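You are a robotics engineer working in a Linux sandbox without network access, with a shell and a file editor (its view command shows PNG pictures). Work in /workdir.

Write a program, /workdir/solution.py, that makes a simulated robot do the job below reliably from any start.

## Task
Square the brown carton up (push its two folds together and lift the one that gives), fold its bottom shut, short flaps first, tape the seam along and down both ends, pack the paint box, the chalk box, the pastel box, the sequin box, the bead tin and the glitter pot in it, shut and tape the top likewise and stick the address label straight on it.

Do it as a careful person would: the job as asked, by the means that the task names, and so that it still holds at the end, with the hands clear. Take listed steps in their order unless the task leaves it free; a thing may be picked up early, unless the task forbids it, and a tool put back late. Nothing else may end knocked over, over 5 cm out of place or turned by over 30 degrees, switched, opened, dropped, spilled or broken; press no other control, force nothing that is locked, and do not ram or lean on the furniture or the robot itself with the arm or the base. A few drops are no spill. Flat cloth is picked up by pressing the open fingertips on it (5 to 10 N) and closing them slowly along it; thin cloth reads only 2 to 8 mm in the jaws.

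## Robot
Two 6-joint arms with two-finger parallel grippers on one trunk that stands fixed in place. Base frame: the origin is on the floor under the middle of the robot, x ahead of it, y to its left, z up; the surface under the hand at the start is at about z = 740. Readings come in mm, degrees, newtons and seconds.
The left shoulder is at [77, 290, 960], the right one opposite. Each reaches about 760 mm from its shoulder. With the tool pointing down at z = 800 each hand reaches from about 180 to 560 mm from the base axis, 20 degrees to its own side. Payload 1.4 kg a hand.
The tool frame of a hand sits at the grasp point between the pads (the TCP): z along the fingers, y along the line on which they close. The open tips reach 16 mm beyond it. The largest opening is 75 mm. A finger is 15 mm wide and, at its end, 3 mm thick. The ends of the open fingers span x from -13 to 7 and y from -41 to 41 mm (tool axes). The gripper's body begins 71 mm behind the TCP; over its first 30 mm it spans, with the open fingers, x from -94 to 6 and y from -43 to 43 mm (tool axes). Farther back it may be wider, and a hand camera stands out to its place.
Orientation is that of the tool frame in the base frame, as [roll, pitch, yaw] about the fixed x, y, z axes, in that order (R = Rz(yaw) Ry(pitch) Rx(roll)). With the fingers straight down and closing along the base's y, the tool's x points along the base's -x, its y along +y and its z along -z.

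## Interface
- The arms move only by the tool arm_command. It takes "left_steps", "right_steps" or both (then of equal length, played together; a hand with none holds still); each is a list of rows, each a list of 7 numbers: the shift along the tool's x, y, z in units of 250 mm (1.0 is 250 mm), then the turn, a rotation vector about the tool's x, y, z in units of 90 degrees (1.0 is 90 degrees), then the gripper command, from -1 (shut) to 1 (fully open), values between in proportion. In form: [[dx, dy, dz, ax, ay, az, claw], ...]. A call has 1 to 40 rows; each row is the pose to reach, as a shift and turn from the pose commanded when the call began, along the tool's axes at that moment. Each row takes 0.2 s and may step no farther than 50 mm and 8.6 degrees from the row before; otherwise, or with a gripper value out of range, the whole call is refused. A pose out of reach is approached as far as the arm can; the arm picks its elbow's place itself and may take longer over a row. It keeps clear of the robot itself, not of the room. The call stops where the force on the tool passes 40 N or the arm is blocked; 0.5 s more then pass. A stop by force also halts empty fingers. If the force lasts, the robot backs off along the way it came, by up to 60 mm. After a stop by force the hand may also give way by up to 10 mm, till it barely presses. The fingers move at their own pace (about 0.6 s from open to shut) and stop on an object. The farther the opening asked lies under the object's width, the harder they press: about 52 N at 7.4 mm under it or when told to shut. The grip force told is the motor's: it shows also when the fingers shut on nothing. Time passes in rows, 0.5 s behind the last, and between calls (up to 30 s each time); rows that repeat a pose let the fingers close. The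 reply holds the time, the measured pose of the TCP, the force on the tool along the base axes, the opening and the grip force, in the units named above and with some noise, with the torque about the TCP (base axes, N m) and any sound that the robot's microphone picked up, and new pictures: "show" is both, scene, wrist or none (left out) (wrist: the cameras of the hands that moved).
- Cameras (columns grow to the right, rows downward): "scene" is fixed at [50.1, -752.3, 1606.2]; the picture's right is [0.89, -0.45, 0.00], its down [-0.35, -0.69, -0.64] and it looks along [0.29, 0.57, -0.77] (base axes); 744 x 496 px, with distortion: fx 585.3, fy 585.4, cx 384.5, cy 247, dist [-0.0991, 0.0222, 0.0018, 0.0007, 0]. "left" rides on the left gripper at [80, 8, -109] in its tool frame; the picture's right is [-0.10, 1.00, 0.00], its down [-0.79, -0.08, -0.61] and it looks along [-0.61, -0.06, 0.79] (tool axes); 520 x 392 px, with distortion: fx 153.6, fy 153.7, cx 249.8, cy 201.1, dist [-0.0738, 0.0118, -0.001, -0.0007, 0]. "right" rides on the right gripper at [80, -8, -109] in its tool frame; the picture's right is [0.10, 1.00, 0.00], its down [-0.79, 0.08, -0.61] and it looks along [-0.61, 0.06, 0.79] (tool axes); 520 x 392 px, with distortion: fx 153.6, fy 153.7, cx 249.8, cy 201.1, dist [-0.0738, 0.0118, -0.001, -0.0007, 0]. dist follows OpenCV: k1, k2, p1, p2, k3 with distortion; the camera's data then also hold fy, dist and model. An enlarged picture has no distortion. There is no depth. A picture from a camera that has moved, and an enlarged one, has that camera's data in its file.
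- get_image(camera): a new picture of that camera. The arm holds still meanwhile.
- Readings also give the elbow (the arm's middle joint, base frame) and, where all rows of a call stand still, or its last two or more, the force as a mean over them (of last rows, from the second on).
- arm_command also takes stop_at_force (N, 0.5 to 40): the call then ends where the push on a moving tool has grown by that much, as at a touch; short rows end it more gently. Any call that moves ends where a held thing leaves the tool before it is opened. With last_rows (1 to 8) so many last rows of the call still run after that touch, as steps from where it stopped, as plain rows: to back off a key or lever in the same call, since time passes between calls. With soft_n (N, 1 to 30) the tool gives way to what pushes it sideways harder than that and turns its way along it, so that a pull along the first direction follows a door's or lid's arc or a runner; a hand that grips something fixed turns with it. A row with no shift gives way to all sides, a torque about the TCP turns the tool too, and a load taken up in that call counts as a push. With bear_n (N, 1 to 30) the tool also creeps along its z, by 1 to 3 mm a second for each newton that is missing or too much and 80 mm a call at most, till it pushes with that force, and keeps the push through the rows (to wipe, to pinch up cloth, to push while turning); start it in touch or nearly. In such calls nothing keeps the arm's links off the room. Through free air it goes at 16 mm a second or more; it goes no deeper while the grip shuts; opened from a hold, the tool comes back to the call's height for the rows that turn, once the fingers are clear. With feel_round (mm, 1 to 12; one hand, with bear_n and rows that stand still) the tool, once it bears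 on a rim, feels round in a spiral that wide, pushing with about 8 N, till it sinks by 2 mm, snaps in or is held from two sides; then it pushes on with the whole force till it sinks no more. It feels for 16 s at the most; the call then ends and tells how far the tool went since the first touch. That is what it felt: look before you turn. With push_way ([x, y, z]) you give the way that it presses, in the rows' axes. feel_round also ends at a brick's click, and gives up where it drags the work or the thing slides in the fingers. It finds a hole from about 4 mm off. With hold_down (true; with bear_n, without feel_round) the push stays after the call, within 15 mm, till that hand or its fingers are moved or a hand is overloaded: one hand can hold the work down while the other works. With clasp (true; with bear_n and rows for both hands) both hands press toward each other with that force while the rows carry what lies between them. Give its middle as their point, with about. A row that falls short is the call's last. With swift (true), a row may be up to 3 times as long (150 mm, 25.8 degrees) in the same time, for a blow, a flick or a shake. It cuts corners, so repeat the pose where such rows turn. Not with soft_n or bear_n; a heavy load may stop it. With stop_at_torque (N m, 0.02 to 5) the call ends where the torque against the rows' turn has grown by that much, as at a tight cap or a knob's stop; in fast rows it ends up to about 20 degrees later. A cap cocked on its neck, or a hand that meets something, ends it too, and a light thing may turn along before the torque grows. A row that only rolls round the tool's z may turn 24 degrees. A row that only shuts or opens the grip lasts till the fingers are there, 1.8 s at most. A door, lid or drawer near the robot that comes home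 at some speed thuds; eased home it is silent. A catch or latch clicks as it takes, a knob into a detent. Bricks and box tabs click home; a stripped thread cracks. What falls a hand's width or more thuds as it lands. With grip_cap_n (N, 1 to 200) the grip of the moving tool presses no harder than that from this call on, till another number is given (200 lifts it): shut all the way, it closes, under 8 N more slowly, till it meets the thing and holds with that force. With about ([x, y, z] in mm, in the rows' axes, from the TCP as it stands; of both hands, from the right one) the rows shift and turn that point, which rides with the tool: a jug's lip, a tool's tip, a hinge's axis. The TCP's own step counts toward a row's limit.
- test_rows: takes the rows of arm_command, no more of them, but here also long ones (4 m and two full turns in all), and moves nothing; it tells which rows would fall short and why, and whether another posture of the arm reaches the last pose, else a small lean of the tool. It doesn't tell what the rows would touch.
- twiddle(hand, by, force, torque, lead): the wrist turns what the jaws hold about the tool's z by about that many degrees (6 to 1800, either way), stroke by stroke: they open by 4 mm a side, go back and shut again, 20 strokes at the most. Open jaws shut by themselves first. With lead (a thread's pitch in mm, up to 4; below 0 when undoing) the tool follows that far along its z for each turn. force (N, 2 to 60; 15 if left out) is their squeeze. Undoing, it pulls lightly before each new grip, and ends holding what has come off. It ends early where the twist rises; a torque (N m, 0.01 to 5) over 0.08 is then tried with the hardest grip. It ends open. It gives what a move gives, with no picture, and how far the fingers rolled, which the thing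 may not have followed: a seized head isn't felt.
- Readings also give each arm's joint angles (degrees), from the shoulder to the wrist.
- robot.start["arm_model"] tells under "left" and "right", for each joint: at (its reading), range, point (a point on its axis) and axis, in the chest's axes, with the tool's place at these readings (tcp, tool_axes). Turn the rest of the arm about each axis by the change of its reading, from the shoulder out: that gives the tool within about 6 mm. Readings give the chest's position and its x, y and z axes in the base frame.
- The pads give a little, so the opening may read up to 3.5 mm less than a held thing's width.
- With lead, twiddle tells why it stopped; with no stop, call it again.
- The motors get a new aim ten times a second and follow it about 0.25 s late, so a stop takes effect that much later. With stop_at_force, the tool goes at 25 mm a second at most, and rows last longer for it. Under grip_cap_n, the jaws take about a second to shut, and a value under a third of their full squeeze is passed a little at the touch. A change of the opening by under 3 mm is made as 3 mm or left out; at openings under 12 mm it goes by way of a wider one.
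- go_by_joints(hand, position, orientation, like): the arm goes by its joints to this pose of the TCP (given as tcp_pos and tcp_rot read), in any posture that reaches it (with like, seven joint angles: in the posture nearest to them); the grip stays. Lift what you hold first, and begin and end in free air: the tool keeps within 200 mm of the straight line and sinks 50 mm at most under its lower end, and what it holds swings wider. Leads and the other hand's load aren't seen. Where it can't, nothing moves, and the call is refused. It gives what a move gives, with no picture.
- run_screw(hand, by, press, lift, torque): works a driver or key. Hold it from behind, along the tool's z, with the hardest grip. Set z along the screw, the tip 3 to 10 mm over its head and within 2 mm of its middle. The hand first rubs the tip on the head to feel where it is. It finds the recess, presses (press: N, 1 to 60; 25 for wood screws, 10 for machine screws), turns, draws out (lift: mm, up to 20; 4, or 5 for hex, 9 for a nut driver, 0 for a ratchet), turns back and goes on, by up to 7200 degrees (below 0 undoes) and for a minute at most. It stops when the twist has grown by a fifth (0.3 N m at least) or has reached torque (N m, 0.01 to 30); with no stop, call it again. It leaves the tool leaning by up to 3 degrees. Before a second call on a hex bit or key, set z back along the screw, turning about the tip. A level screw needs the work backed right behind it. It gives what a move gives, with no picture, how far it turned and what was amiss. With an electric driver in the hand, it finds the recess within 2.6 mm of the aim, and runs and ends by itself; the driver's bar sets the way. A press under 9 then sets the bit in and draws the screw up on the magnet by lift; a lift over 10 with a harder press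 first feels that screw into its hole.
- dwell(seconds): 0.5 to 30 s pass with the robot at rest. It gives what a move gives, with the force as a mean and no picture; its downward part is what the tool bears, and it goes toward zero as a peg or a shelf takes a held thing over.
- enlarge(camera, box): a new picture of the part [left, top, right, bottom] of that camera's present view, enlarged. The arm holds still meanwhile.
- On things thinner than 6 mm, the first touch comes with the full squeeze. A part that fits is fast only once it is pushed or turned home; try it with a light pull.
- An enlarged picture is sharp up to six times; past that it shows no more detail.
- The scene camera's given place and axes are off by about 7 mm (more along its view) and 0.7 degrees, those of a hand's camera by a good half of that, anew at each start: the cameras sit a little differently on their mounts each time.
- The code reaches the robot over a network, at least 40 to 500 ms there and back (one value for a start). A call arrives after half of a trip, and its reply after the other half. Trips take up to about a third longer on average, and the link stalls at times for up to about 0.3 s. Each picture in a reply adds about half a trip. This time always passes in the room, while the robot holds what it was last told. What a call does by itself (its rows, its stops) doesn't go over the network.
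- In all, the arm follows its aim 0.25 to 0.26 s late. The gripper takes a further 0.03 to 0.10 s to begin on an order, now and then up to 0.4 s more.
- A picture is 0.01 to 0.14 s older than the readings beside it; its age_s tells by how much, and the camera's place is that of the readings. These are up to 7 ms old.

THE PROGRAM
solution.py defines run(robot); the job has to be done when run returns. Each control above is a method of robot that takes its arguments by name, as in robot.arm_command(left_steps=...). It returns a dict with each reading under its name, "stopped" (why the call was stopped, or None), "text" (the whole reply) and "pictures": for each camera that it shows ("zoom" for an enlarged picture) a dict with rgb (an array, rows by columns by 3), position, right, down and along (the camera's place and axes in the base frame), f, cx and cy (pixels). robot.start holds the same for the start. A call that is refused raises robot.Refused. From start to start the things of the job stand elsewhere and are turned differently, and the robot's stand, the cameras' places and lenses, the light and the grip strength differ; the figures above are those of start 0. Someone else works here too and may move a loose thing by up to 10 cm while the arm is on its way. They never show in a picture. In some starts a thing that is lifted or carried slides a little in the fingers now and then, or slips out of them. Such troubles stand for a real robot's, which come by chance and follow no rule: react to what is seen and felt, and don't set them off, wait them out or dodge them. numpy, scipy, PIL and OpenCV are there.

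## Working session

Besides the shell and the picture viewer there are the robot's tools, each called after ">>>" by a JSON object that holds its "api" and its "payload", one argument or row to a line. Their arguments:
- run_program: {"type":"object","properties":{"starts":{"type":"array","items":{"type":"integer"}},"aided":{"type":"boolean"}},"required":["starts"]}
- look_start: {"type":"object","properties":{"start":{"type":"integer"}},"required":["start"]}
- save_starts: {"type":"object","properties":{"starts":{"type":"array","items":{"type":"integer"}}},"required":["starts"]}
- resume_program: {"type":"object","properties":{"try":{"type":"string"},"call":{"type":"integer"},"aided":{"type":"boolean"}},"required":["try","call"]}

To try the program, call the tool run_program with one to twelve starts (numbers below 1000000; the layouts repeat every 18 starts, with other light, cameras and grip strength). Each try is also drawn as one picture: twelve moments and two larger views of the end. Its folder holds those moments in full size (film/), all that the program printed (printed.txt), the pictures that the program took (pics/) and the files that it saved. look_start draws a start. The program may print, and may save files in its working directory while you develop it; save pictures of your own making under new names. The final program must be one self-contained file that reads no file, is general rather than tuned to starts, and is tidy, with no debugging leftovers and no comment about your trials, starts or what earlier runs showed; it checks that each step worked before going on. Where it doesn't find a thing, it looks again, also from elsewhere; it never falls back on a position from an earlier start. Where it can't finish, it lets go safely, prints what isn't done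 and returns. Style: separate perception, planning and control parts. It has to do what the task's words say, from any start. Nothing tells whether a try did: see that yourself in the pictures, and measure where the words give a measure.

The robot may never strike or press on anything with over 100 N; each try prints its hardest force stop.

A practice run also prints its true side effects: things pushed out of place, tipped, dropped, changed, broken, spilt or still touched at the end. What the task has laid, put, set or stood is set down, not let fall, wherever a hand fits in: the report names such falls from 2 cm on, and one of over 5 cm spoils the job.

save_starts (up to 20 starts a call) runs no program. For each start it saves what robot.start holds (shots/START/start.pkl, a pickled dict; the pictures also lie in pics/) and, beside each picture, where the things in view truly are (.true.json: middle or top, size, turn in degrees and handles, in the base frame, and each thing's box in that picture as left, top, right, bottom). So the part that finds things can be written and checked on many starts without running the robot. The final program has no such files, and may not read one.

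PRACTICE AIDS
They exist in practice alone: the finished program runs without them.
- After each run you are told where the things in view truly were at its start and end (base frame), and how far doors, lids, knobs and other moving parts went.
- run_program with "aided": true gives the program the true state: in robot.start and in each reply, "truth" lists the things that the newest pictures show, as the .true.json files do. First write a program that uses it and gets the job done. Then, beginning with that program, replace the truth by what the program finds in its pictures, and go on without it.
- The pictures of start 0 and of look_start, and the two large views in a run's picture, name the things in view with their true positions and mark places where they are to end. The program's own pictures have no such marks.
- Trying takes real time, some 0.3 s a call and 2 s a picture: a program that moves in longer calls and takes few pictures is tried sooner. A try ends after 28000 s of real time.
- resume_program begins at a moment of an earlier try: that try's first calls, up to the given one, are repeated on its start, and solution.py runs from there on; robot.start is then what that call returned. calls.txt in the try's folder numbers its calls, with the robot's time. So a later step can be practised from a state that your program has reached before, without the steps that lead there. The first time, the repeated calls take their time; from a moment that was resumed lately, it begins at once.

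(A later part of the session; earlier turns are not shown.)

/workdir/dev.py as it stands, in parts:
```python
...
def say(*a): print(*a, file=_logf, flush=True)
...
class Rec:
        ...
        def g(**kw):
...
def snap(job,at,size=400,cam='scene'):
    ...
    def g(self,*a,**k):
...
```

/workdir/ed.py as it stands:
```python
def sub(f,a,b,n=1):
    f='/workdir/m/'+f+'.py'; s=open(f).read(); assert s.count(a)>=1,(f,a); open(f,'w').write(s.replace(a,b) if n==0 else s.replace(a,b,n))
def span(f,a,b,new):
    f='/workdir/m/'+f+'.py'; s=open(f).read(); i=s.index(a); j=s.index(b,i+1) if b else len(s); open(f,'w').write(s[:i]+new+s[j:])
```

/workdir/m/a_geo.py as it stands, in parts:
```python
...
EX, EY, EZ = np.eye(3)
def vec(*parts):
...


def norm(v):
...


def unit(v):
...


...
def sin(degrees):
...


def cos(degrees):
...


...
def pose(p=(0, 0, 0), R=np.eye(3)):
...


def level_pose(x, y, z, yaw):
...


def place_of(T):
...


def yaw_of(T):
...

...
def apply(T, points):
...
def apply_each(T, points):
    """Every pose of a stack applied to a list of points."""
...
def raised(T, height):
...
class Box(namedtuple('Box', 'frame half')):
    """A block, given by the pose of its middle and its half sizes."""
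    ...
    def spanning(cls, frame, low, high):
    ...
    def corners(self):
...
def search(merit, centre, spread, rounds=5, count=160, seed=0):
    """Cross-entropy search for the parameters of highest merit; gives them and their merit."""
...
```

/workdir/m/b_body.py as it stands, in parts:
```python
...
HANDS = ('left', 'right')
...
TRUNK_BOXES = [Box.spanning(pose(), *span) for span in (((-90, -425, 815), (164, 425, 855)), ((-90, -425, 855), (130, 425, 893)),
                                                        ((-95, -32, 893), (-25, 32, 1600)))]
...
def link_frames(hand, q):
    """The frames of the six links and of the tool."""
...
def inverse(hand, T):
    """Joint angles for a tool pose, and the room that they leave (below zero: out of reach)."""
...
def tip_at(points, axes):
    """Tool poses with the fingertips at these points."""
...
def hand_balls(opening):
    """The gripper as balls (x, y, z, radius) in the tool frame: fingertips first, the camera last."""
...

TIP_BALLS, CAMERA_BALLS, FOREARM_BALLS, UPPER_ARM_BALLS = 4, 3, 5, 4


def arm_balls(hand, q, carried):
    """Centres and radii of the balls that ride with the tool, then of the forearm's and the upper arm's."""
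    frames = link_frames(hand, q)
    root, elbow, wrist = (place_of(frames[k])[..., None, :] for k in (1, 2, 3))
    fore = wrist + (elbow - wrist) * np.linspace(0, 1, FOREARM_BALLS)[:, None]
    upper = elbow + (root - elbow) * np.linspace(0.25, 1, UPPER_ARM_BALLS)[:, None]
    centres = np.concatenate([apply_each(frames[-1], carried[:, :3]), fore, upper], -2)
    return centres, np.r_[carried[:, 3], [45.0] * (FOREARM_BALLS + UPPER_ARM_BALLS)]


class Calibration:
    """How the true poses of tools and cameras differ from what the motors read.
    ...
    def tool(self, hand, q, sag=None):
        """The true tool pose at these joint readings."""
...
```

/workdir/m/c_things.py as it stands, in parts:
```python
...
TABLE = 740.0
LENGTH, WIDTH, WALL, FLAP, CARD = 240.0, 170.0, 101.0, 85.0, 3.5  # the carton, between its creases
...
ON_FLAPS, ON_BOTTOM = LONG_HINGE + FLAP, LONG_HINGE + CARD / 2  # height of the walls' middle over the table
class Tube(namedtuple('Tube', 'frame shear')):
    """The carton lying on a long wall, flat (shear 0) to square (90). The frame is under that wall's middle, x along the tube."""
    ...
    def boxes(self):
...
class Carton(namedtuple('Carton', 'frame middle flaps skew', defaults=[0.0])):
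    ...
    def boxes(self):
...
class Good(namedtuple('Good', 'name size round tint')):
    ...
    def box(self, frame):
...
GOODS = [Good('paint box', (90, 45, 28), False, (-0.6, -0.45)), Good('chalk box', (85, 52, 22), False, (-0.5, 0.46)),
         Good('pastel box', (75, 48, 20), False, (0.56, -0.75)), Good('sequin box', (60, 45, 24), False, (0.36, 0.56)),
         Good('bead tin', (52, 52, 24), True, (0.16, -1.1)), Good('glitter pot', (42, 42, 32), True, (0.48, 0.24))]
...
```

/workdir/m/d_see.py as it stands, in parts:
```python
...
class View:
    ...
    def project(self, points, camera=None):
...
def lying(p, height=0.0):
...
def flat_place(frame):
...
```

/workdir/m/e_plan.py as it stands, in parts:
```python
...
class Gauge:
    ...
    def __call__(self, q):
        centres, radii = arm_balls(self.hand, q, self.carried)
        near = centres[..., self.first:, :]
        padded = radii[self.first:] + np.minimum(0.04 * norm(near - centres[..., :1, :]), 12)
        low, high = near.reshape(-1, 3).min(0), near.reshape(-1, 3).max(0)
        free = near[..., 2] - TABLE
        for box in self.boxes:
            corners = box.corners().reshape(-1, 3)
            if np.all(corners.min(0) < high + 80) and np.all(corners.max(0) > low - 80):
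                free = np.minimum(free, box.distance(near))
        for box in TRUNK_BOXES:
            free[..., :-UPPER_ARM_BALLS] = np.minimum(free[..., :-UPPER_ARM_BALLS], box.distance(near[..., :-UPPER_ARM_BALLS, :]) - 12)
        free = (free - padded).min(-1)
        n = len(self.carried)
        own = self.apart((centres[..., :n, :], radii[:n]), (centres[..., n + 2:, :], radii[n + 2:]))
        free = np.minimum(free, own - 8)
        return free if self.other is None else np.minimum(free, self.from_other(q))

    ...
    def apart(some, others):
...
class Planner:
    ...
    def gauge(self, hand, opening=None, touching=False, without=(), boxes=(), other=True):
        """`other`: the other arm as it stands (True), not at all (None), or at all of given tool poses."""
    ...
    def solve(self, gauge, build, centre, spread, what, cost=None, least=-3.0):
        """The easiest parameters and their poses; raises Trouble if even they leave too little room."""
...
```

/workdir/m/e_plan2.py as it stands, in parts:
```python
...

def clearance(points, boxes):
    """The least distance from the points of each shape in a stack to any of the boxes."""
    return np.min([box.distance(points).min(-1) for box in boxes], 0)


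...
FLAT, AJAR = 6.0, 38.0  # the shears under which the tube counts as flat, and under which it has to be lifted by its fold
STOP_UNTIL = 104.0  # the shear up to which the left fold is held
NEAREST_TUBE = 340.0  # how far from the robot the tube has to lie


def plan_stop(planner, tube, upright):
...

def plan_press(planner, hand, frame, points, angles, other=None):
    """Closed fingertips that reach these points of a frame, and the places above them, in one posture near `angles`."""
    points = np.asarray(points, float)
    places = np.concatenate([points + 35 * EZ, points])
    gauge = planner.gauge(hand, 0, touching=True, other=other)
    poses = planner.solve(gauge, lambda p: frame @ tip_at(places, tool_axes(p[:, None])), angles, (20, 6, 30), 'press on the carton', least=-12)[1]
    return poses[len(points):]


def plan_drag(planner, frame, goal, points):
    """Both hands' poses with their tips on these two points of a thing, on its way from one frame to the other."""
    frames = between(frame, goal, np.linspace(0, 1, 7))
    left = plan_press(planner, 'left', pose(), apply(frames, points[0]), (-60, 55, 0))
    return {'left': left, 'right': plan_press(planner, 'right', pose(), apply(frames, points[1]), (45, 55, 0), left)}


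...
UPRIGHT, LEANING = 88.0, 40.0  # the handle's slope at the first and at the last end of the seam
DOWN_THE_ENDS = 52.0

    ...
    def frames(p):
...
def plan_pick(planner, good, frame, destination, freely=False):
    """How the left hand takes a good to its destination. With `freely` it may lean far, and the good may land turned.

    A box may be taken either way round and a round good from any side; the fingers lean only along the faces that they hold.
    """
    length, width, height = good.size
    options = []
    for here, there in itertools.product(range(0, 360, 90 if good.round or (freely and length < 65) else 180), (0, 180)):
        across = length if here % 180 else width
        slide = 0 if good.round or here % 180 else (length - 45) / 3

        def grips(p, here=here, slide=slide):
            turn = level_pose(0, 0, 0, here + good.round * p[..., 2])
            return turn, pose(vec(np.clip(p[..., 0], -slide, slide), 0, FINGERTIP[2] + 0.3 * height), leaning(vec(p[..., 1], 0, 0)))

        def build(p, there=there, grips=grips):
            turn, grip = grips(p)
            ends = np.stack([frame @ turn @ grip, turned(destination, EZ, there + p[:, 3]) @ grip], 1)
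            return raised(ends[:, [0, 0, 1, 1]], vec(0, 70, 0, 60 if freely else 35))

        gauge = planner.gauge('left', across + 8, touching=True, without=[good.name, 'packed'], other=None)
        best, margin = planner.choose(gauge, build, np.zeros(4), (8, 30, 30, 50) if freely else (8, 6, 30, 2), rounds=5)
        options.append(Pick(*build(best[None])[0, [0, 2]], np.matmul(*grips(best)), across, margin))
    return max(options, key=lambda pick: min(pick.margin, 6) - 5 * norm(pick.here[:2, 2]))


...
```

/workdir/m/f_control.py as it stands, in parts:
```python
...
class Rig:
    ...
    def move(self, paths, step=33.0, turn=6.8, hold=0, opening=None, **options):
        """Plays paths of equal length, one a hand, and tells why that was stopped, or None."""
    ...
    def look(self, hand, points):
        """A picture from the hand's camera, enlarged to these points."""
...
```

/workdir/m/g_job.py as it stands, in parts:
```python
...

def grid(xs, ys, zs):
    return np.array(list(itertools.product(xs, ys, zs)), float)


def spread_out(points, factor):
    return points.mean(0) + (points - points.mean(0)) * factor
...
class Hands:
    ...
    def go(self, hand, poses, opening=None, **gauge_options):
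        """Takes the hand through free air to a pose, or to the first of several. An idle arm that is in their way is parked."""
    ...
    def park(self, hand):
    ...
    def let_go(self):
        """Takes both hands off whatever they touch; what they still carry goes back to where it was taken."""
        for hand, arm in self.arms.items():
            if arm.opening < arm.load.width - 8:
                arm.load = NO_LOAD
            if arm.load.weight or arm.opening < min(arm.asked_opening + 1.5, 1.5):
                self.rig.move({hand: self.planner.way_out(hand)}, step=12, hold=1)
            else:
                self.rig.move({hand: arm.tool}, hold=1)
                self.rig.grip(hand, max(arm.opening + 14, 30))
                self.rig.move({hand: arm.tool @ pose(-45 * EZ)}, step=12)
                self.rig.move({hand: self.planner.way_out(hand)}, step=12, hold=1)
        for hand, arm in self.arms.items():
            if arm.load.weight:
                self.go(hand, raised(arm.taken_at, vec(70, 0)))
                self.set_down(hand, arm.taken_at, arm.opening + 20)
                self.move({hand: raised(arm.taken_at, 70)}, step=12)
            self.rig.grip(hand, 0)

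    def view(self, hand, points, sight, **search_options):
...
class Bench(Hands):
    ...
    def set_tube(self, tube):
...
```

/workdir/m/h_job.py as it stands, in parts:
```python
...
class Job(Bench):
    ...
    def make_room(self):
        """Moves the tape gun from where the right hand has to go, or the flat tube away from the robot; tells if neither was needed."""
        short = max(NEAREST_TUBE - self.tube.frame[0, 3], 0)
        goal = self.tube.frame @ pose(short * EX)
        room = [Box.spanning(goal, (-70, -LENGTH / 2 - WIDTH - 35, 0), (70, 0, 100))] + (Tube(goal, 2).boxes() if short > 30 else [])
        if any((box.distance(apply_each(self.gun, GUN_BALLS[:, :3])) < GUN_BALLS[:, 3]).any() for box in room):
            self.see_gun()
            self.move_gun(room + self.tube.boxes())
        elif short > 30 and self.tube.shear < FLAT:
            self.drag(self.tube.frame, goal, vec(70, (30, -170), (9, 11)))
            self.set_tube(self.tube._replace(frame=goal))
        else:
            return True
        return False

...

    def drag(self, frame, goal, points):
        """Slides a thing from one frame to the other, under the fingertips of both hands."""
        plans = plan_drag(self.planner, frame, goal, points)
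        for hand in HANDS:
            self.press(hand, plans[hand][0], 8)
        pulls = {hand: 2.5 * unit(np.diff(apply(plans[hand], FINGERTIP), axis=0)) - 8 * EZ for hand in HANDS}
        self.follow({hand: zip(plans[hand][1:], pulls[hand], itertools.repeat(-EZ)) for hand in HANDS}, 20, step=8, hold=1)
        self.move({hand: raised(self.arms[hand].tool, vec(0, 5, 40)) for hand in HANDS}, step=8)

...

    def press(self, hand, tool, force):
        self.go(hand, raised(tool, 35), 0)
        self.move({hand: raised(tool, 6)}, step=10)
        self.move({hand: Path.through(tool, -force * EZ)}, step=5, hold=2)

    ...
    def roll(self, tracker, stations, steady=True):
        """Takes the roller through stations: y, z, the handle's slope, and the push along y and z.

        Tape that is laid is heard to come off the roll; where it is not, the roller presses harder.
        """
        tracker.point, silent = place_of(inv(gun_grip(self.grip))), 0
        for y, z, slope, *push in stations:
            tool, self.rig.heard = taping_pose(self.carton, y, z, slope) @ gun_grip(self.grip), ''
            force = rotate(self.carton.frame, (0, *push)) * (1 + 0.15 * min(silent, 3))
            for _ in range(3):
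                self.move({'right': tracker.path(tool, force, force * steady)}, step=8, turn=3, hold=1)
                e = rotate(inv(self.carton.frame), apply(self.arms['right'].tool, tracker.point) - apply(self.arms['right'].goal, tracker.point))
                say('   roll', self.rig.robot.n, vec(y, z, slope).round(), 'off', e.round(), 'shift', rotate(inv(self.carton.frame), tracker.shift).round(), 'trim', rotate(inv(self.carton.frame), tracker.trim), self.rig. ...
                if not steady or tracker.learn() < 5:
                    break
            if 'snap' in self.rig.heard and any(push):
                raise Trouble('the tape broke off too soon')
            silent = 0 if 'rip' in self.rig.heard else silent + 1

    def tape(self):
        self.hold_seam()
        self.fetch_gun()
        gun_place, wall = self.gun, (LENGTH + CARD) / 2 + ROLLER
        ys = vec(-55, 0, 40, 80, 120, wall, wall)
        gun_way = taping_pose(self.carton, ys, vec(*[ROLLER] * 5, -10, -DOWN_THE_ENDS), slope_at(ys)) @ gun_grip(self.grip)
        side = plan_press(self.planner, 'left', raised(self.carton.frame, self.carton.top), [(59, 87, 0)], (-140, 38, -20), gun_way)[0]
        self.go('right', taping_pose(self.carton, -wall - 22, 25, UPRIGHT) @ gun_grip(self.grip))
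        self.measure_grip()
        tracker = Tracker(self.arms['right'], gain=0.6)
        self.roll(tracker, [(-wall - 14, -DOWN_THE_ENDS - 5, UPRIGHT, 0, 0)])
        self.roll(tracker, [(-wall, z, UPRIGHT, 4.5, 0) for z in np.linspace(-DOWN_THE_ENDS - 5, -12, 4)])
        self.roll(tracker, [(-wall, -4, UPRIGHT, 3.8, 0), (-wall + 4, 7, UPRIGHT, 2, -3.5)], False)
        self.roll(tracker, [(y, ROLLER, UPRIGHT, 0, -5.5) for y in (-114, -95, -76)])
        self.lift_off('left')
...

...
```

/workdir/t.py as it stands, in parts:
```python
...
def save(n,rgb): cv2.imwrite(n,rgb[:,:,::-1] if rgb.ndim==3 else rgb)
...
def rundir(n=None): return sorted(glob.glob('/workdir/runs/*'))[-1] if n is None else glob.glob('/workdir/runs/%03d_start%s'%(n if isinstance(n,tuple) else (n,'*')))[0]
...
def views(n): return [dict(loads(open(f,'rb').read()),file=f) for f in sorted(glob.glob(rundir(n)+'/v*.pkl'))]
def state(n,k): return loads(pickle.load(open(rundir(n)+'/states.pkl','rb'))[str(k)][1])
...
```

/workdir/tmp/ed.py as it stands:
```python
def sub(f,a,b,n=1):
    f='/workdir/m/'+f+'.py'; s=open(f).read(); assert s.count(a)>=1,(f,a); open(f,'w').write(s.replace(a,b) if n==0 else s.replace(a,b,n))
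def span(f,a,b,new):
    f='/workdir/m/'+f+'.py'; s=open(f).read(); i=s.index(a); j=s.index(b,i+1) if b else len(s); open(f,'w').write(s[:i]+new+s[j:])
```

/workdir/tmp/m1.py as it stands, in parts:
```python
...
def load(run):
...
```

View /workdir/tmp/a.png

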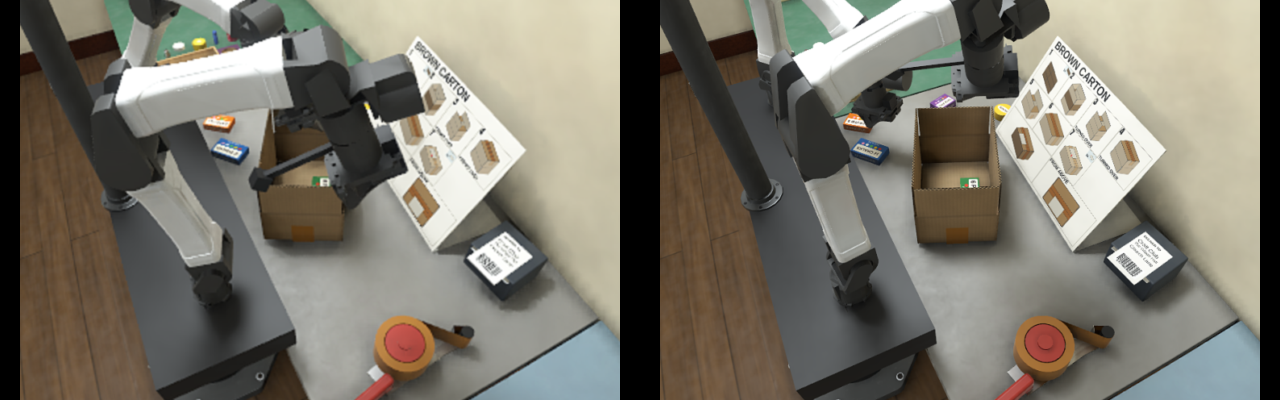

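```bash
cd /workdir && ./py - <<'E'
from t import *
j,_,tr=state((80,0),9); g=GOODS[1]
print(place_of(j.goods[g]),yaw_of(j.goods[g]))
j2,_,tr=state((80,0),2); print(place_of(j2.goods[g]),yaw_of(j2.goods[g]))
E
cat > exp/blk.py <<'E'
def experiment(job):
    R=job.rig.robot; a=job.arms['left']
    job.park('right')
    T=pose((218.9,119,837.4),Rotation.from_euler('xyz',[-178.6,-3.1,134.7],degrees=True).as_matrix())
    T=job.rig.calibration.tool('left',inverse('left',T)[0])
    job.go('left',T,72)
    for d in (20,35,45,55,62,69):
        job.move({'left':raised(T,-d)},step=10,hold=2)
        say(inverse('left',a.read)[0]-inverse('left',a.sent)[0], R.log[-1][3]['left_ft_torque'])
    snap(job,a.tip+80*EZ,450)
    R.get_image(camera='right')
    job.move({'left':T},step=10,hold=2)
    job.view('right',grid((150,300),(50,220),(760,1000)),(80,15,330,0))
    job.move({'left':raised(T,-69)},step=10,hold=2)
    v=job.rig.look('right',grid((130,320),(50,220),(760,1050))); cv2.imwrite('snap9000.png',v.rgb[:,:,::-1])
E
R=80.0:2 U=2 ./mk exp/blk.py
```

```text
[222.5 126.3 740. ] 128.6423161013942
[222.5 126.3 740. ] 128.6423161013942
resume 080_start0 56
02:28:45
```

>>> {"api": "resume_program", "payload": {
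  "try": "080_start0",
  "call": 56,
  "aided": true
}}

```text
start 0: the program ran to its end; ended at 129 s after 16 calls; force stops 0; side effects: none; picture: runs/081_start0/film.png
truly, at the start (base frame, mm): brown carton middle [262.0, -102.0, 742.0], turned -89.0 degrees; paint box middle [388.0, 121.0, 754.0], turned -3.0 degrees; brown carton inside top [218.0, -103.0, 828.0], turned -89.0 degrees; chalk box middle [224.0, 132.0, 751.0], turned 129.0 degrees; pastel box middle [233.0, 252.0, 750.0], turned 140.0 degrees; sequin box middle [472.0, 220.0, 752.0], turned -160.0 degrees; bead tin middle [609.0, 114.0, 752.0], turned 107.0 degrees; glitter pot middle [499.0, 135.0, 756.0], turned 63.0 degrees; address label middle [602.0, -460.0, 815.0], turned -83.0 degrees; brown carton left top flap middle [351.0, -65.0, 749.0], turned to 0.0 degrees (shut 90.0, open 0.0); brown carton left wall middle [261.0, -67.0, 749.0], turned to 2.0 degrees (shut 90.0, open 0.0); brown carton front top flap middle [356.0, -100.0, 742.0], turned to 0.0 degrees (shut 90.0, open 0.0); brown carton left bottom flap middle [171.0, -69.0, 749.0], turned to 0.0 degrees (shut 90.0, open 0.0); brown carton front bottom flap middle [168.0, -105.0, 742.0], turned to 0.0 degrees (shut 90.0, open 0.0); brown carton back top flap middle [360.0, -270.0, 752.0], turned to 0.0 degrees (shut 90.0, open 0.0); brown carton back wall middle [266.0, -272.0, 752.0], turned to 178.0 degrees (shut 90.0, open 0.0)
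truly, at the end (base frame, mm): brown carton middle [262.0, -102.0, 742.0], turned -89.0 degrees; paint box middle [388.0, 121.0, 754.0], turned -3.0 degrees; brown carton inside top [218.0, -103.0, 828.0], turned -89.0 degrees; chalk box middle [267.0, 90.0, 751.0], turned 130.0 degrees; pastel box middle [233.0, 252.0, 750.0], turned 140.0 degrees; sequin box middle [472.0, 220.0, 752.0], turned -160.0 degrees; bead tin middle [609.0, 114.0, 752.0], turned 107.0 degrees; glitter pot middle [499.0, 135.0, 756.0], turned 63.0 degrees; address label middle [602.0, -460.0, 815.0], turned -83.0 degrees; brown carton left wall middle [261.0, -67.0, 749.0], turned to 2.0 degrees (shut 90.0, open 0.0); brown carton left bottom flap middle [171.0, -69.0, 749.0], turned to 0.0 degrees (shut 90.0, open 0.0); brown carton left top flap middle [351.0, -65.0, 749.0], turned to 0.0 degrees (shut 90.0, open 0.0); brown carton front bottom flap middle [168.0, -105.0, 742.0], turned to 0.0 degrees (shut 90.0, open 0.0); brown carton front top flap middle [356.0, -100.0, 742.0], turned to 0.0 degrees (shut 90.0, open 0.0); brown carton back wall middle [266.0, -272.0, 752.0], turned to 178.0 degrees (shut 90.0, open 0.0); brown carton back top flap middle [360.0, -270.0, 752.0], turned to 0.0 degrees (shut 90.0, open 0.0)
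truly, parts that move: brown carton left top flap turns from 90 (shut) to 0 (open) degrees: 0 at the start, 0 to 0 on the way, 0 at the end; brown carton left wall turns from 90 (shut) to 0 (open) degrees: 2 at the start, 2 to 2 on the way, 2 at the end; brown carton front top flap turns from 90 (shut) to 0 (open) degrees: 0 at the start, 0 to 0 on the way, 0 at the end; brown carton left bottom flap turns from 90 (shut) to 0 (open) degrees: 0 at the start, 0 to 0 on the way, 0 at the end; brown carton front bottom flap turns from 90 (shut) to 0 (open) degrees: 0 at the start, 0 to 0 on the way, 0 at the end; brown carton back top flap turns from 90 (shut) to 0 (open) degrees: 0 at the start, 0 to 0 on the way, 0 at the end; brown carton back wall turns from 90 (shut) to 0 (open) degrees: 178 at the start, 178 to 178 on the way, 178 at the end; brown carton right top flap turns from 90 (shut) to 0 (open) degrees: -0 at the start, -0 to -0 on the way, -0 at the end
```

```bash
cd /workdir && ./L; ./show 2 1.0
```

```text
runs/081_start0
 mv 57 r [289 -392 1061] err [-1 -2 1] 1d F [3 -0 3] w [0 0 0] o 0.0
 mv 58 l [228 127 821] err [2 1 4] 0d F [0 -1 0] w [0 0 0] o 72.2
 mv 59 l [226 128 801] err [1 1 3] 0d F [-0 1 1] w [0 0 0] o 72.2
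[-0.1 -0.6 -0.1 0.6 0.2 -0.3] [0.03, -0.02, -0.03]
 mv 60 l [227 127 785] err [1 1 2] 0d F [0 -0 1] w [0 0 0] o 72.2
[-0.2 -0.3 -0.2 0.5 0.2 -0.3] [0.0, 0.01, -0.03]
 mv 61 l [226 128 775] err [1 2 2] 0d F [-0 -0 2] w [0 0 0] o 72.2
[-0.3 -0.5 0 0.4 0.2 -0.4] [0.07, 0.0, 0.02]
 mv 62 l [226 127 766] err [1 1 3] 0d F [-0 1 2] w [0 0 0] o 72.2
[-0.1 -0.6 -0.2 0.7 0.2 -0.3] [0.04, -0.02, -0.06]
 mv 63 l [227 127 759] err [1 1 3] 0d F [0 -0 1] w [0 0 0] o 72.2
[-0.2 -0.5 -0.2 0.6 0.2 -0.3] [0.0, 0.02, -0.03]
 mv 64 l [227 127 752] err [1 1 4] 0d F [0 1 1] w [0 0 0] o 72.2
[-0.1 -0.6 -0.3 0.7 0.2 -0.3] [0.04, 0.01, -0.01]
 mv 68 l [225 129 814] err [-0 3 -3] 1d F [1 0 -2] w [0 0 0] o 72.2
 mv 69 r [262 -46 973] err [2 -0 1] 0d F [4 -2 1] w [0 0 0] o 0.0
 mv 71 l [225 128 751] err [-0 2 2] 0d F [0 -0 2] w [0 0 0] o 72.2
== end call 72 t 129 real 20 views 2
2
```

View /workdir/tmp/a.png

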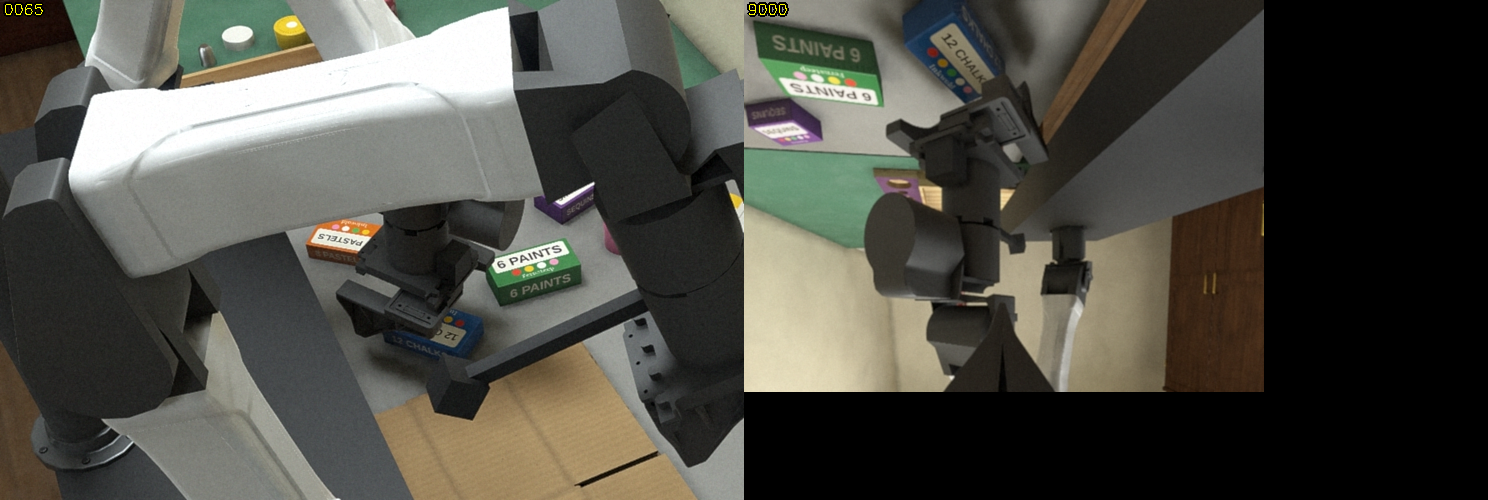

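```bash
cd /workdir && ./py - <<'E'
from t import *
v=views((81,0))[-1]; V=v['view']
log=pickle.load(open(rundir((81,0))+'/log.pkl','rb'))
r=[r for n,_,_,r in log if n==71][0]
q=inverse('left',pose(r['left_tcp_pos'],Rotation.from_euler('xyz',r['left_tcp_rot'],degrees=True).as_matrix()))[0]
T=Calibration(v['calibration']).tool('left',q); q=inverse('left',T)[0]
S=2.4; im=cv2.resize(np.clip((V.rgb/255.)**0.6*255,0,255).astype(np.uint8),None,fx=S,fy=S,interpolation=cv2.INTER_CUBIC)
def ball(c,r,col):
    d=unit(c-place_of(V.pose)); a=unit(np.cross(d,EZ)); b=np.cross(d,a); t=np.arange(0,360,10)[:,None]
    cv2.polylines(im,[((V.project(c+r*(cos(t)*a+sin(t)*b))+.5)*S).astype(np.int32)],True,col,1,cv2.LINE_AA)
c,r=arm_balls('left',q,hand_balls(72))
for a,b in zip(c,r): ball(a,b,(0,255,255))
f=link_frames('left',q)[4]
for p in ((0,0,55),(-25,0,55)): ball(apply(f,p),40,(255,0,0))
save('tmp/a.png',im[100:,150:950])
E
```

```text
(no output)
```

View /workdir/tmp/a.png

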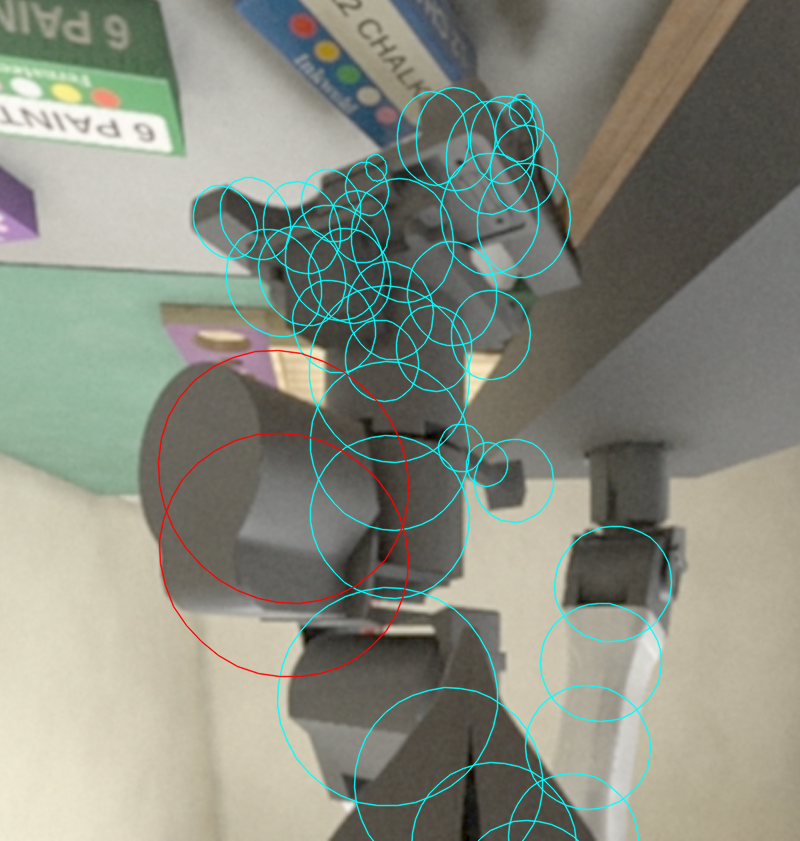

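```bash
cd /workdir && ./py - <<'E'
from ed import *
sub('b_body',"""TIP_BALLS, CAMERA_BALLS, FOREARM_BALLS, UPPER_ARM_BALLS = 4, 3, 5, 4
""","""WRIST_MOTOR = vec((0, -30), 0, 64)
TIP_BALLS, CAMERA_BALLS, FOREARM_BALLS, UPPER_ARM_BALLS = 4, 3, 5, 4
""")
sub('b_body',"then of the forearm's and the upper arm's.","then of those of the wrist's motor, the forearm and the upper arm.")
sub('b_body',"apply_each(frames[-1], carried[:, :3]), fore, upper]","apply_each(frames[-1], carried[:, :3]), apply_each(frames[4], WRIST_MOTOR), fore, upper]")
sub('b_body',"np.r_[carried[:, 3], [45.0]","np.r_[carried[:, 3], [38.0] * len(WRIST_MOTOR), [45.0]")
sub('e_plan',"""        n = len(self.carried)
        own = self.apart((centres[..., :n, :], radii[:n]), (centres[..., n + 2:, :], radii[n + 2:]))""","""        n, m = len(self.carried), FOREARM_BALLS + UPPER_ARM_BALLS - 2
        own = self.apart((centres[..., :n, :], radii[:n]), (centres[..., -m:, :], radii[-m:]))""")
E
ls shots; cat ideal.py | head -60; cat id
```

```text
0
1
10
11
12
13
14
15
16
17
2
3
4
5
6
7
8
9
# offline: the whole job in an ideal world, to see whether everything can be planned
exec(open("/workdir/t.py").read())
import traceback
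src=open('/workdir/dry2.py').read()
L=pickle.load(open('/workdir/tmp/layouts.pkl','rb'))
_d=lambda *a:None
def say(*a):
    if a[0] in ("   stage",) or a[0]=="   pick" and a[1]<0: print(STEP,*a)
class Fake:
    n=0; fresh={}
    class Refused(Exception): pass
    def __init__(s,n):
        s.start=pickle.load(open(f'/workdir/shots/{n}/start.pkl','rb')); s.T={}; s.o={'left':75,'right':75}; s.m={}; s.calls=s.pics=s.rows=0; s.width=None
        for h in s.o: s.T[h]=pose(s.start[h+'_tcp_pos'],Rotation.from_euler('xyz',s.start[h+'_tcp_rot'],degrees=True).as_matrix()); s.m[h]=inv(s.T[h])@camera_pose(s.start['pictures'][h])
    def r(s):
        d=dict(stopped=None,text='t: 0',t=0); s.calls+=1
        for h,T in s.T.items():
            a=s.job.arms[h]; T=s.real.get(h,T) if hasattr(s,'real') else T
            d.update({h+'_tcp_pos':T[:3,3],h+'_tcp_rot':Rotation.from_matrix(T[:3,:3]).as_euler('xyz',degrees=True),h+'_wrist_force':[0,0,0],h+'_opening':s.o[h]})
        return d
    def arm_command(s,**k):
        for h in s.T:
            if h+'_steps' in k:
                w=np.array(k[h+'_steps']); P=pose(w[:,:3]*250,from_rotvec(w[:,3:6]*90)); d,a=gap(np.concatenate([pose()[None],P[:-1]]),P); s.rows+=len(w)
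                if d.max()>50 or a.max()>8.6 or len(w)>40: print('ROW TOO LONG',d.max(),a.max(),len(w),STEP)
                s.T[h]=s.T[h]@P[-1]; s.o[h]=max(37.5*(w[-1,6]+1),s.width(h))
        return s.r()
    def go_by_joints(s,hand,position,orientation,**k): return s.r()
    def __getattr__(s,n):
        if n=='real': raise AttributeError
        return lambda **k:s.r()
def world(n):
    global find_label_over_carton,find_tube,find_carton,find_gun,find_label,find_good,find_grip,STEP
    t=L[n]; R=Fake(n); job=R.job=Job(R); F=lambda v:Found(v,1,1); P=lambda k,z,d=0:level_pose(*t[k]['centre'][:2],z,t[k]['yaw']+d)
    tube=Tube(P('brown carton',TABLE,90),2); gun=P('red tape gun',TABLE+GUN_LYING)@pose((141.5,-50.5,0))
    find_tube=lambda v,g=None,h=():F(g or tube); find_carton=lambda v,g,h=():F(g); find_gun=lambda v,g=None,h=():F(gun if g is None else g)
    find_label=lambda v,g=None,h=():F(P('address label',815,90)); find_good=lambda v,good,guess=None,reach=0,hiders=():F(P(good.name,TABLE) if guess is None else guess)
    find_label_over_carton=lambda v,g,d:F(g)
    find_grip=lambda v,tool,g:g
    def look(hand,points): R.pics+=1
    job.rig.look=look
    def width(h):
        a=job.arms[h]; p=place_of(a.goal); c=[0]
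        if a.load.weight and R.o[h]>0: return R.o[h] if a.asked_opening==0 else 0
        if h=='right' and job.gun is not None and norm(apply(inv(job.gun),p)-(-192,32.5,0))<15: c.append(21)
        c+=[g.size[1 if g.round or abs(f[:3,1]@a.goal[:3,1])>0.7 else 0]-1 for g,f in job.goods.items() if h=='left' and job.obstacles[g.name] and norm(p-place_of(f))<45]
        if job.carton is not None and any(job.carton.flap_box(k).distance(p[None])[0]<2 for k in(1,3)): c.append(3)
        if job.label is not None and hasattr(job,'pinch'): c.append(0.3)
        return max(c)
    R.width=width
    mv=job.rig.move
    def ideal_move(paths,**o):
        s=mv(paths,**o)
        for h in paths: a=job.arms[h]; a.read=a.sent
        for h,a in job.arms.items(): a.tool=a.goal
        return s
    job.rig.move=ideal_move
    edge=SHEETS[n]; job.sheet=sheet_plane(*edge); job.obstacles['sheet']=sheet_boxes(job.sheet); job.obstacles['unknown']=[block((140,-900,TABLE),(1200,900,850))]
    for a in job.arms.values(): a.adrift=False
    return job,R
#!/bin/bash
# ./id layoutsA layoutsB [until]
cd /workdir; timeout 560 ./py ideal.py $1 $3 > tmp/i1.txt 2>&1 & timeout 560 ./py ideal.py $2 $3 > tmp/i2.txt 2>&1; wait; cut -c1-220 tmp/i1.txt tmp/i2.txt
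```

```bash
cd /workdir && sed -n 60,100p ideal.py; ./py - <<'E'
from t import *
L=pickle.load(open('/workdir/tmp/layouts.pkl','rb'))
for n in range(18):
    t=L[n]; P=lambda k,z,d=0:level_pose(*t[k]['centre'][:2],z,t[k]['yaw']+d)
    F=P('brown carton',TABLE,90)
    def near(F):
        o=[]
        for s in range(20,140,10):
            for b in Tube(F,s).boxes()[1:]:
                c=apply_each(b.frame,grid((-1,1),np.linspace(-1,1,9),(0,))*b.half); o+=list(c[c[:,2]>790,0])
        return min(o)
    print(n,flat_place(F).round(),'nearest x',round(near(F)), 'goods gap',round(min(clearance(GOODS[k].box(P(GOODS[k].name,TABLE)).corners().reshape(1,-1,3),Tube(F,2).boxes())[0] for k in range(6))))
E
```

```text
    return job,R
SHEETS=pickle.load(open('/workdir/tmp/sheets.pkl','rb'))
_solve=Planner.solve; MARG={}
def solve(self,gauge,build,centre,spread,what,cost=None,least=-3.0):
    b,P=_solve(self,gauge,build,centre,spread,what,cost,-99); q,room=inverse(gauge.hand,P); m=(room.min()-4,gauge(q).min())
    if min(m)<least:
        try: b,P=_solve(self,gauge,build,centre,spread,what,cost,least); q,room=inverse(gauge.hand,P); m=(room.min()-4,gauge(q).min())
        except Trouble: pass
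    if min(m)<LIM: print('   ',STEP,gauge.hand[0],what,'room %.0f@%d free %.0f@%d'%(m[0],room.argmin(),m[1],gauge(q).argmin()),b.round(),q[room.argmin()].round() if m[0]<0 else '')
    return b,P
Planner.solve=solve; LIM=float(os.environ.get('LIM',-1))
if __name__=='__main__':
    for n in map(int,sys.argv[1].split(',')):
        job,R=world(n); t0=time.time(); print('layout',n)
        for STEP,(name,f) in list(enumerate(job.steps()))[1:int(sys.argv[2]) if len(sys.argv)>2 else None]:
            try: f()
            except Exception as e: print('  FAIL',STEP,name,repr(e),[ (x.name,x.lineno) for x in traceback.extract_tb(e.__traceback__)][1:]); break
        print('  station',job.station,'calls',R.calls,'rows',R.rows,'pics',R.pics,'%.0fs'%(time.time()-t0))
0 [ 262. -102.    1.] nearest x 122 goods gap 65
1 [397. -84.  -5.] nearest x 237 goods gap 15
2 [382.  -3. -17.] nearest x 170 goods gap 21
3 [392.  69.   8.] nearest x 225 goods gap 22
4 [441. -61. -20.] nearest x 217 goods gap 42
5 [363.  83.  13.] nearest x 178 goods gap 37
6 [317. 112.  15.] nearest x 126 goods gap 52
7 [470. -42.   3.] nearest x 322 goods gap 42
8 [483.  58.  11.] nearest x 305 goods gap 46
9 [398. -30.   0.] nearest x 262 goods gap 70
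10 [398.  20.   0.] nearest x 262 goods gap 55Traceback (most recent call last):
  File "<stdin>", line 5, in <module>
  File "<stdin>", line 4, in <lambda>
KeyError: 'brown carton'
```

```bash
cd /workdir && ./py - <<'E'
from t import *
L=pickle.load(open('/workdir/tmp/layouts.pkl','rb')); S=pickle.load(open('/workdir/tmp/sheets.pkl','rb'))
print(type(S),len(S))
need=['brown carton','red tape gun','address label']+[g.name for g in GOODS]
for n in range(9,18):
    t=L[n]; print(n,[k for k in need if k not in t],[k for k in t if 'carton' in k][:3] if 'brown carton' not in t else (t['brown carton']['centre'],t['brown carton']['yaw']))
E
```

```text
<class 'dict'> 14
9 ['red tape gun'] ([398.0, -30.0, 742.0], -90.0)
10 ['red tape gun'] ([398.0, 20.0, 742.0], -90.0)
11 ['brown carton', 'red tape gun'] ['brown carton inside', 'brown carton front bottom flap', 'brown carton left bottom flap']
12 ['brown carton', 'red tape gun'] ['brown carton inside', 'brown carton back bottom flap', 'brown carton right bottom flap']
13 ['red tape gun'] ([297.0, -35.0, 742.0], -83.0)
14 ['red tape gun'] ([348.0, -80.0, 742.0], -90.0)
15 ['brown carton', 'red tape gun'] ['brown carton inside', 'brown carton back bottom flap', 'brown carton front bottom flap']
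16 ['brown carton', 'red tape gun'] ['brown carton inside', 'brown carton back bottom flap', 'brown carton front bottom flap']
17 ['red tape gun'] ([392.0, 100.0, 742.0], -71.0)
```

```bash
cd /workdir && cat ed.py; ./py - <<'E'
from ed import *
sub('e_plan2',"""NEAREST_TUBE = 340.0  # how far from the robot the tube has to lie

""","""

def swing_room(frames):
    \"\"\"How far a tube at these frames stays from the robot's trunk while it is squared up.\"\"\"
    corners = grid((-ON_FLAPS, ON_FLAPS), (-LENGTH / 2 - WIDTH + 10, LENGTH / 2 + WIDTH * 0.72), (0,))
    return apply_each(frames, corners)[..., 0].min(-1) - TRUNK_BOXES[0].corners()[..., 0].max()


def plan_tube_place(planner, tube):
    \"\"\"The nearest place where the tube has room to be squared up, and to which it can be slid past the other things.\"\"\"
    boxes = [box for name, some in planner.obstacles.items() if name not in ('gun', 'carton') for box in some]
    here, face = flat_place(tube.frame), grid(np.linspace(-ON_FLAPS, ON_FLAPS, 10), np.linspace(-LENGTH / 2 - WIDTH, LENGTH / 2, 14), (5,))

    def merit(p):
        halfway, there = (clearance(apply_each(lying(here + share * (p - here), 0), face), boxes) for share in (0.5, 1))
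        return (2 * np.minimum(swing_room(lying(p, 0)), 30) + 2 * np.minimum(halfway, 20) + 2 * np.minimum(there, 20) + 0.5 * np.minimum(there, 50)
                - 0.2 * norm((p - here) * (1, 1, 4)))

    return lying(search(merit, here + (50, 0, 0), vec(30, 30, 8), 5)[0], 0)

""")
span('h_job',"        short = max(NEAREST_TUBE","        if any((box.distance","""        cramped = swing_room(self.tube.frame) < 3
        goal = plan_tube_place(self.planner, self.tube) if cramped else self.tube.frame
        room = [Box.spanning(goal, (-70, -LENGTH / 2 - WIDTH - 35, 0), (70, 0, 100))] + Tube(goal, 2).boxes() * int(cramped)
""")
sub('h_job',"""        elif short > 30 and self.tube.shear < FLAT:
            self.drag(self.tube.frame, goal, vec(70, (30, -170), (9, 11)))
            self.set_tube(self.tube._replace(frame=goal))""","""        elif cramped:
            self.drag(self.tube.frame, goal, vec(70, (30, -170), (9, 11)), WIDTH * sin(self.tube.shear))
            self.set_tube(Tube(goal, self.tube.shear / 2))""")
sub('h_job',"""    def drag(self, frame, goal, points):
        \"\"\"Slides a thing from one frame to the other, under the fingertips of both hands.\"\"\"
        plans = plan_drag(self.planner, frame, goal, points)
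        for hand in HANDS:
            self.press(hand, plans[hand][0], 8)""","""    def drag(self, frame, goal, points, give=0.0):
        \"\"\"Slides a thing from one frame to the other, under the fingertips of both hands. It may first give way by `give`.\"\"\"
        plans = plan_drag(self.planner, frame, goal, points)
        for hand in HANDS:
            self.press(hand, plans[hand][0], 8, 35 + give)""")
sub('h_job',"""    def press(self, hand, tool, force):
        self.go(hand, raised(tool, 35), 0)""","""    def press(self, hand, tool, force, height=35.0):
        self.go(hand, raised(tool, height), 0)""")
sub('e_plan2',"gauge = planner.gauge(hand, 0, touching=True, other=other)\n    poses = planner.solve(gauge, lambda p: frame @ tip_at(places","gauge = planner.gauge(hand, 0, touching=True, without=without, other=other)\n    poses = planner.solve(gauge, lambda p: frame @ tip_at(places")
sub('e_plan2',"def plan_press(planner, hand, frame, points, angles, other=None):","def plan_press(planner, hand, frame, points, angles, other=None, without=()):")
sub('e_plan2',"apply(frames, points[0]), (-60, 55, 0))","apply(frames, points[0]), (-60, 55, 0), None, ['carton'])")
sub('e_plan2',"(45, 55, 0), left)}","(45, 55, 0), left, ['carton'])}")
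sub('g_job',"""def grid(xs, ys, zs):
    return np.array(list(itertools.product(xs, ys, zs)), float)


""","")
sub('e_plan',"def clearance(points, boxes):","""def grid(xs, ys, zs):
    return np.array(list(itertools.product(xs, ys, zs)), float)


def clearance(points, boxes):""")
# let_go
sub('g_job',"if arm.load.weight or arm.opening < min(arm.asked_opening + 1.5, 1.5):","if arm.load.weight or arm.opening < arm.asked_opening + 1.5:")
# tape
sub('e_plan2',"DOWN_THE_ENDS = 52.0","DOWN_THE_ENDS = 48.0")
sub('h_job',"-DOWN_THE_ENDS - 5","-DOWN_THE_ENDS",0)
sub('h_job',"if 'snap' in self.rig.heard and any(push):","if 'snap' in self.rig.heard and any(push) and z > -33:")
sub('e_plan2',"planner.gauge('left', across + 8, touching","planner.gauge('left', across + 14, touching")
E
grep -n "def lying" -A4 m/*.py; grep -n "def search" -A18 m/a_geo.py; grep -n "def clearance" -A3 m/e_plan.py; grep -n "class Box" -A26 m/a_geo.py
```

```text
def sub(f,a,b,n=1):
    f='/workdir/m/'+f+'.py'; s=open(f).read(); assert s.count(a)>=1,(f,a); open(f,'w').write(s.replace(a,b) if n==0 else s.replace(a,b,n))
def span(f,a,b,new):
    f='/workdir/m/'+f+'.py'; s=open(f).read(); i=s.index(a); j=s.index(b,i+1) if b else len(s); open(f,'w').write(s[:i]+new+s[j:])
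m/d_see.py:305:def lying(p, height=0.0):
m/d_see.py-306-    return level_pose(p[..., 0], p[..., 1], TABLE + height, p[..., 2])
m/d_see.py-307-
m/d_see.py-308-
m/d_see.py-309-def flat_place(frame):
153:def search(merit, centre, spread, rounds=5, count=160, seed=0):
154-    """Cross-entropy search for the parameters of highest merit; gives them and their merit."""
155-    random = np.random.default_rng(seed)
156-    best, scatter = np.asarray(centre, float), np.diag(spread).astype(float)
157-    mean = best
158-    for _ in range(rounds):
159-        tried = np.vstack([best, mean, mean + random.standard_normal((count, len(scatter))) @ scatter])
160-        merits = merit(tried)
161-        order = np.argsort(-merits)[:count // 8]
162-        best, mean = tried[order[0]], tried[order].mean(0)
163-        scatter = np.vstack([0.85 * (tried[order] - mean) / np.sqrt(len(order)), 0.4 * scatter])
164-    return best, merits[order[0]]
165-
166-
137:class Box(namedtuple('Box', 'frame half')):
138-    """A block, given by the pose of its middle and its half sizes."""
139-
140-    @classmethod
141-    def spanning(cls, frame, low, high):
142-        low, high = np.asarray(low, float), np.asarray(high, float)
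143-        return cls(frame @ pose((low + high) / 2), (high - low) / 2)
144-
145-    def distance(self, points):
146-        d = np.abs((points - place_of(self.frame)[..., None, :]) @ self.frame[..., :3, :3]) - self.half
147-        return norm(np.maximum(d, 0)) + np.minimum(d.max(-1), 0)
148-
149-    def corners(self):
150-        return apply_each(self.frame, self.half * list(itertools.product((-1, 1), repeat=3)))
151-
152-
153-def search(merit, centre, spread, rounds=5, count=160, seed=0):
154-    """Cross-entropy search for the parameters of highest merit; gives them and their merit."""
155-    random = np.random.default_rng(seed)
156-    best, scatter = np.asarray(centre, float), np.diag(spread).astype(float)
157-    mean = best
158-    for _ in range(rounds):
159-        tried = np.vstack([best, mean, mean + random.standard_normal((count, len(scatter))) @ scatter])
160-        merits = merit(tried)
161-        order = np.argsort(-merits)[:count // 8]
162-        best, mean = tried[order[0]], tried[order].mean(0)
163-        scatter = np.vstack([0.85 * (tried[order] - mean) / np.sqrt(len(order)), 0.4 * scatter])Traceback (most recent call last):
  File "<stdin>", line 55, in <module>
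  File "/workdir/ed.py", line 2, in sub
    f='/workdir/m/'+f+'.py'; s=open(f).read(); assert s.count(a)>=1,(f,a); open(f,'w').write(s.replace(a,b) if n==0 else s.replace(a,b,n))
                                                      ^^^^^^^^^^^^^
AssertionError: ('/workdir/m/e_plan.py', 'def clearance(points, boxes):')
```

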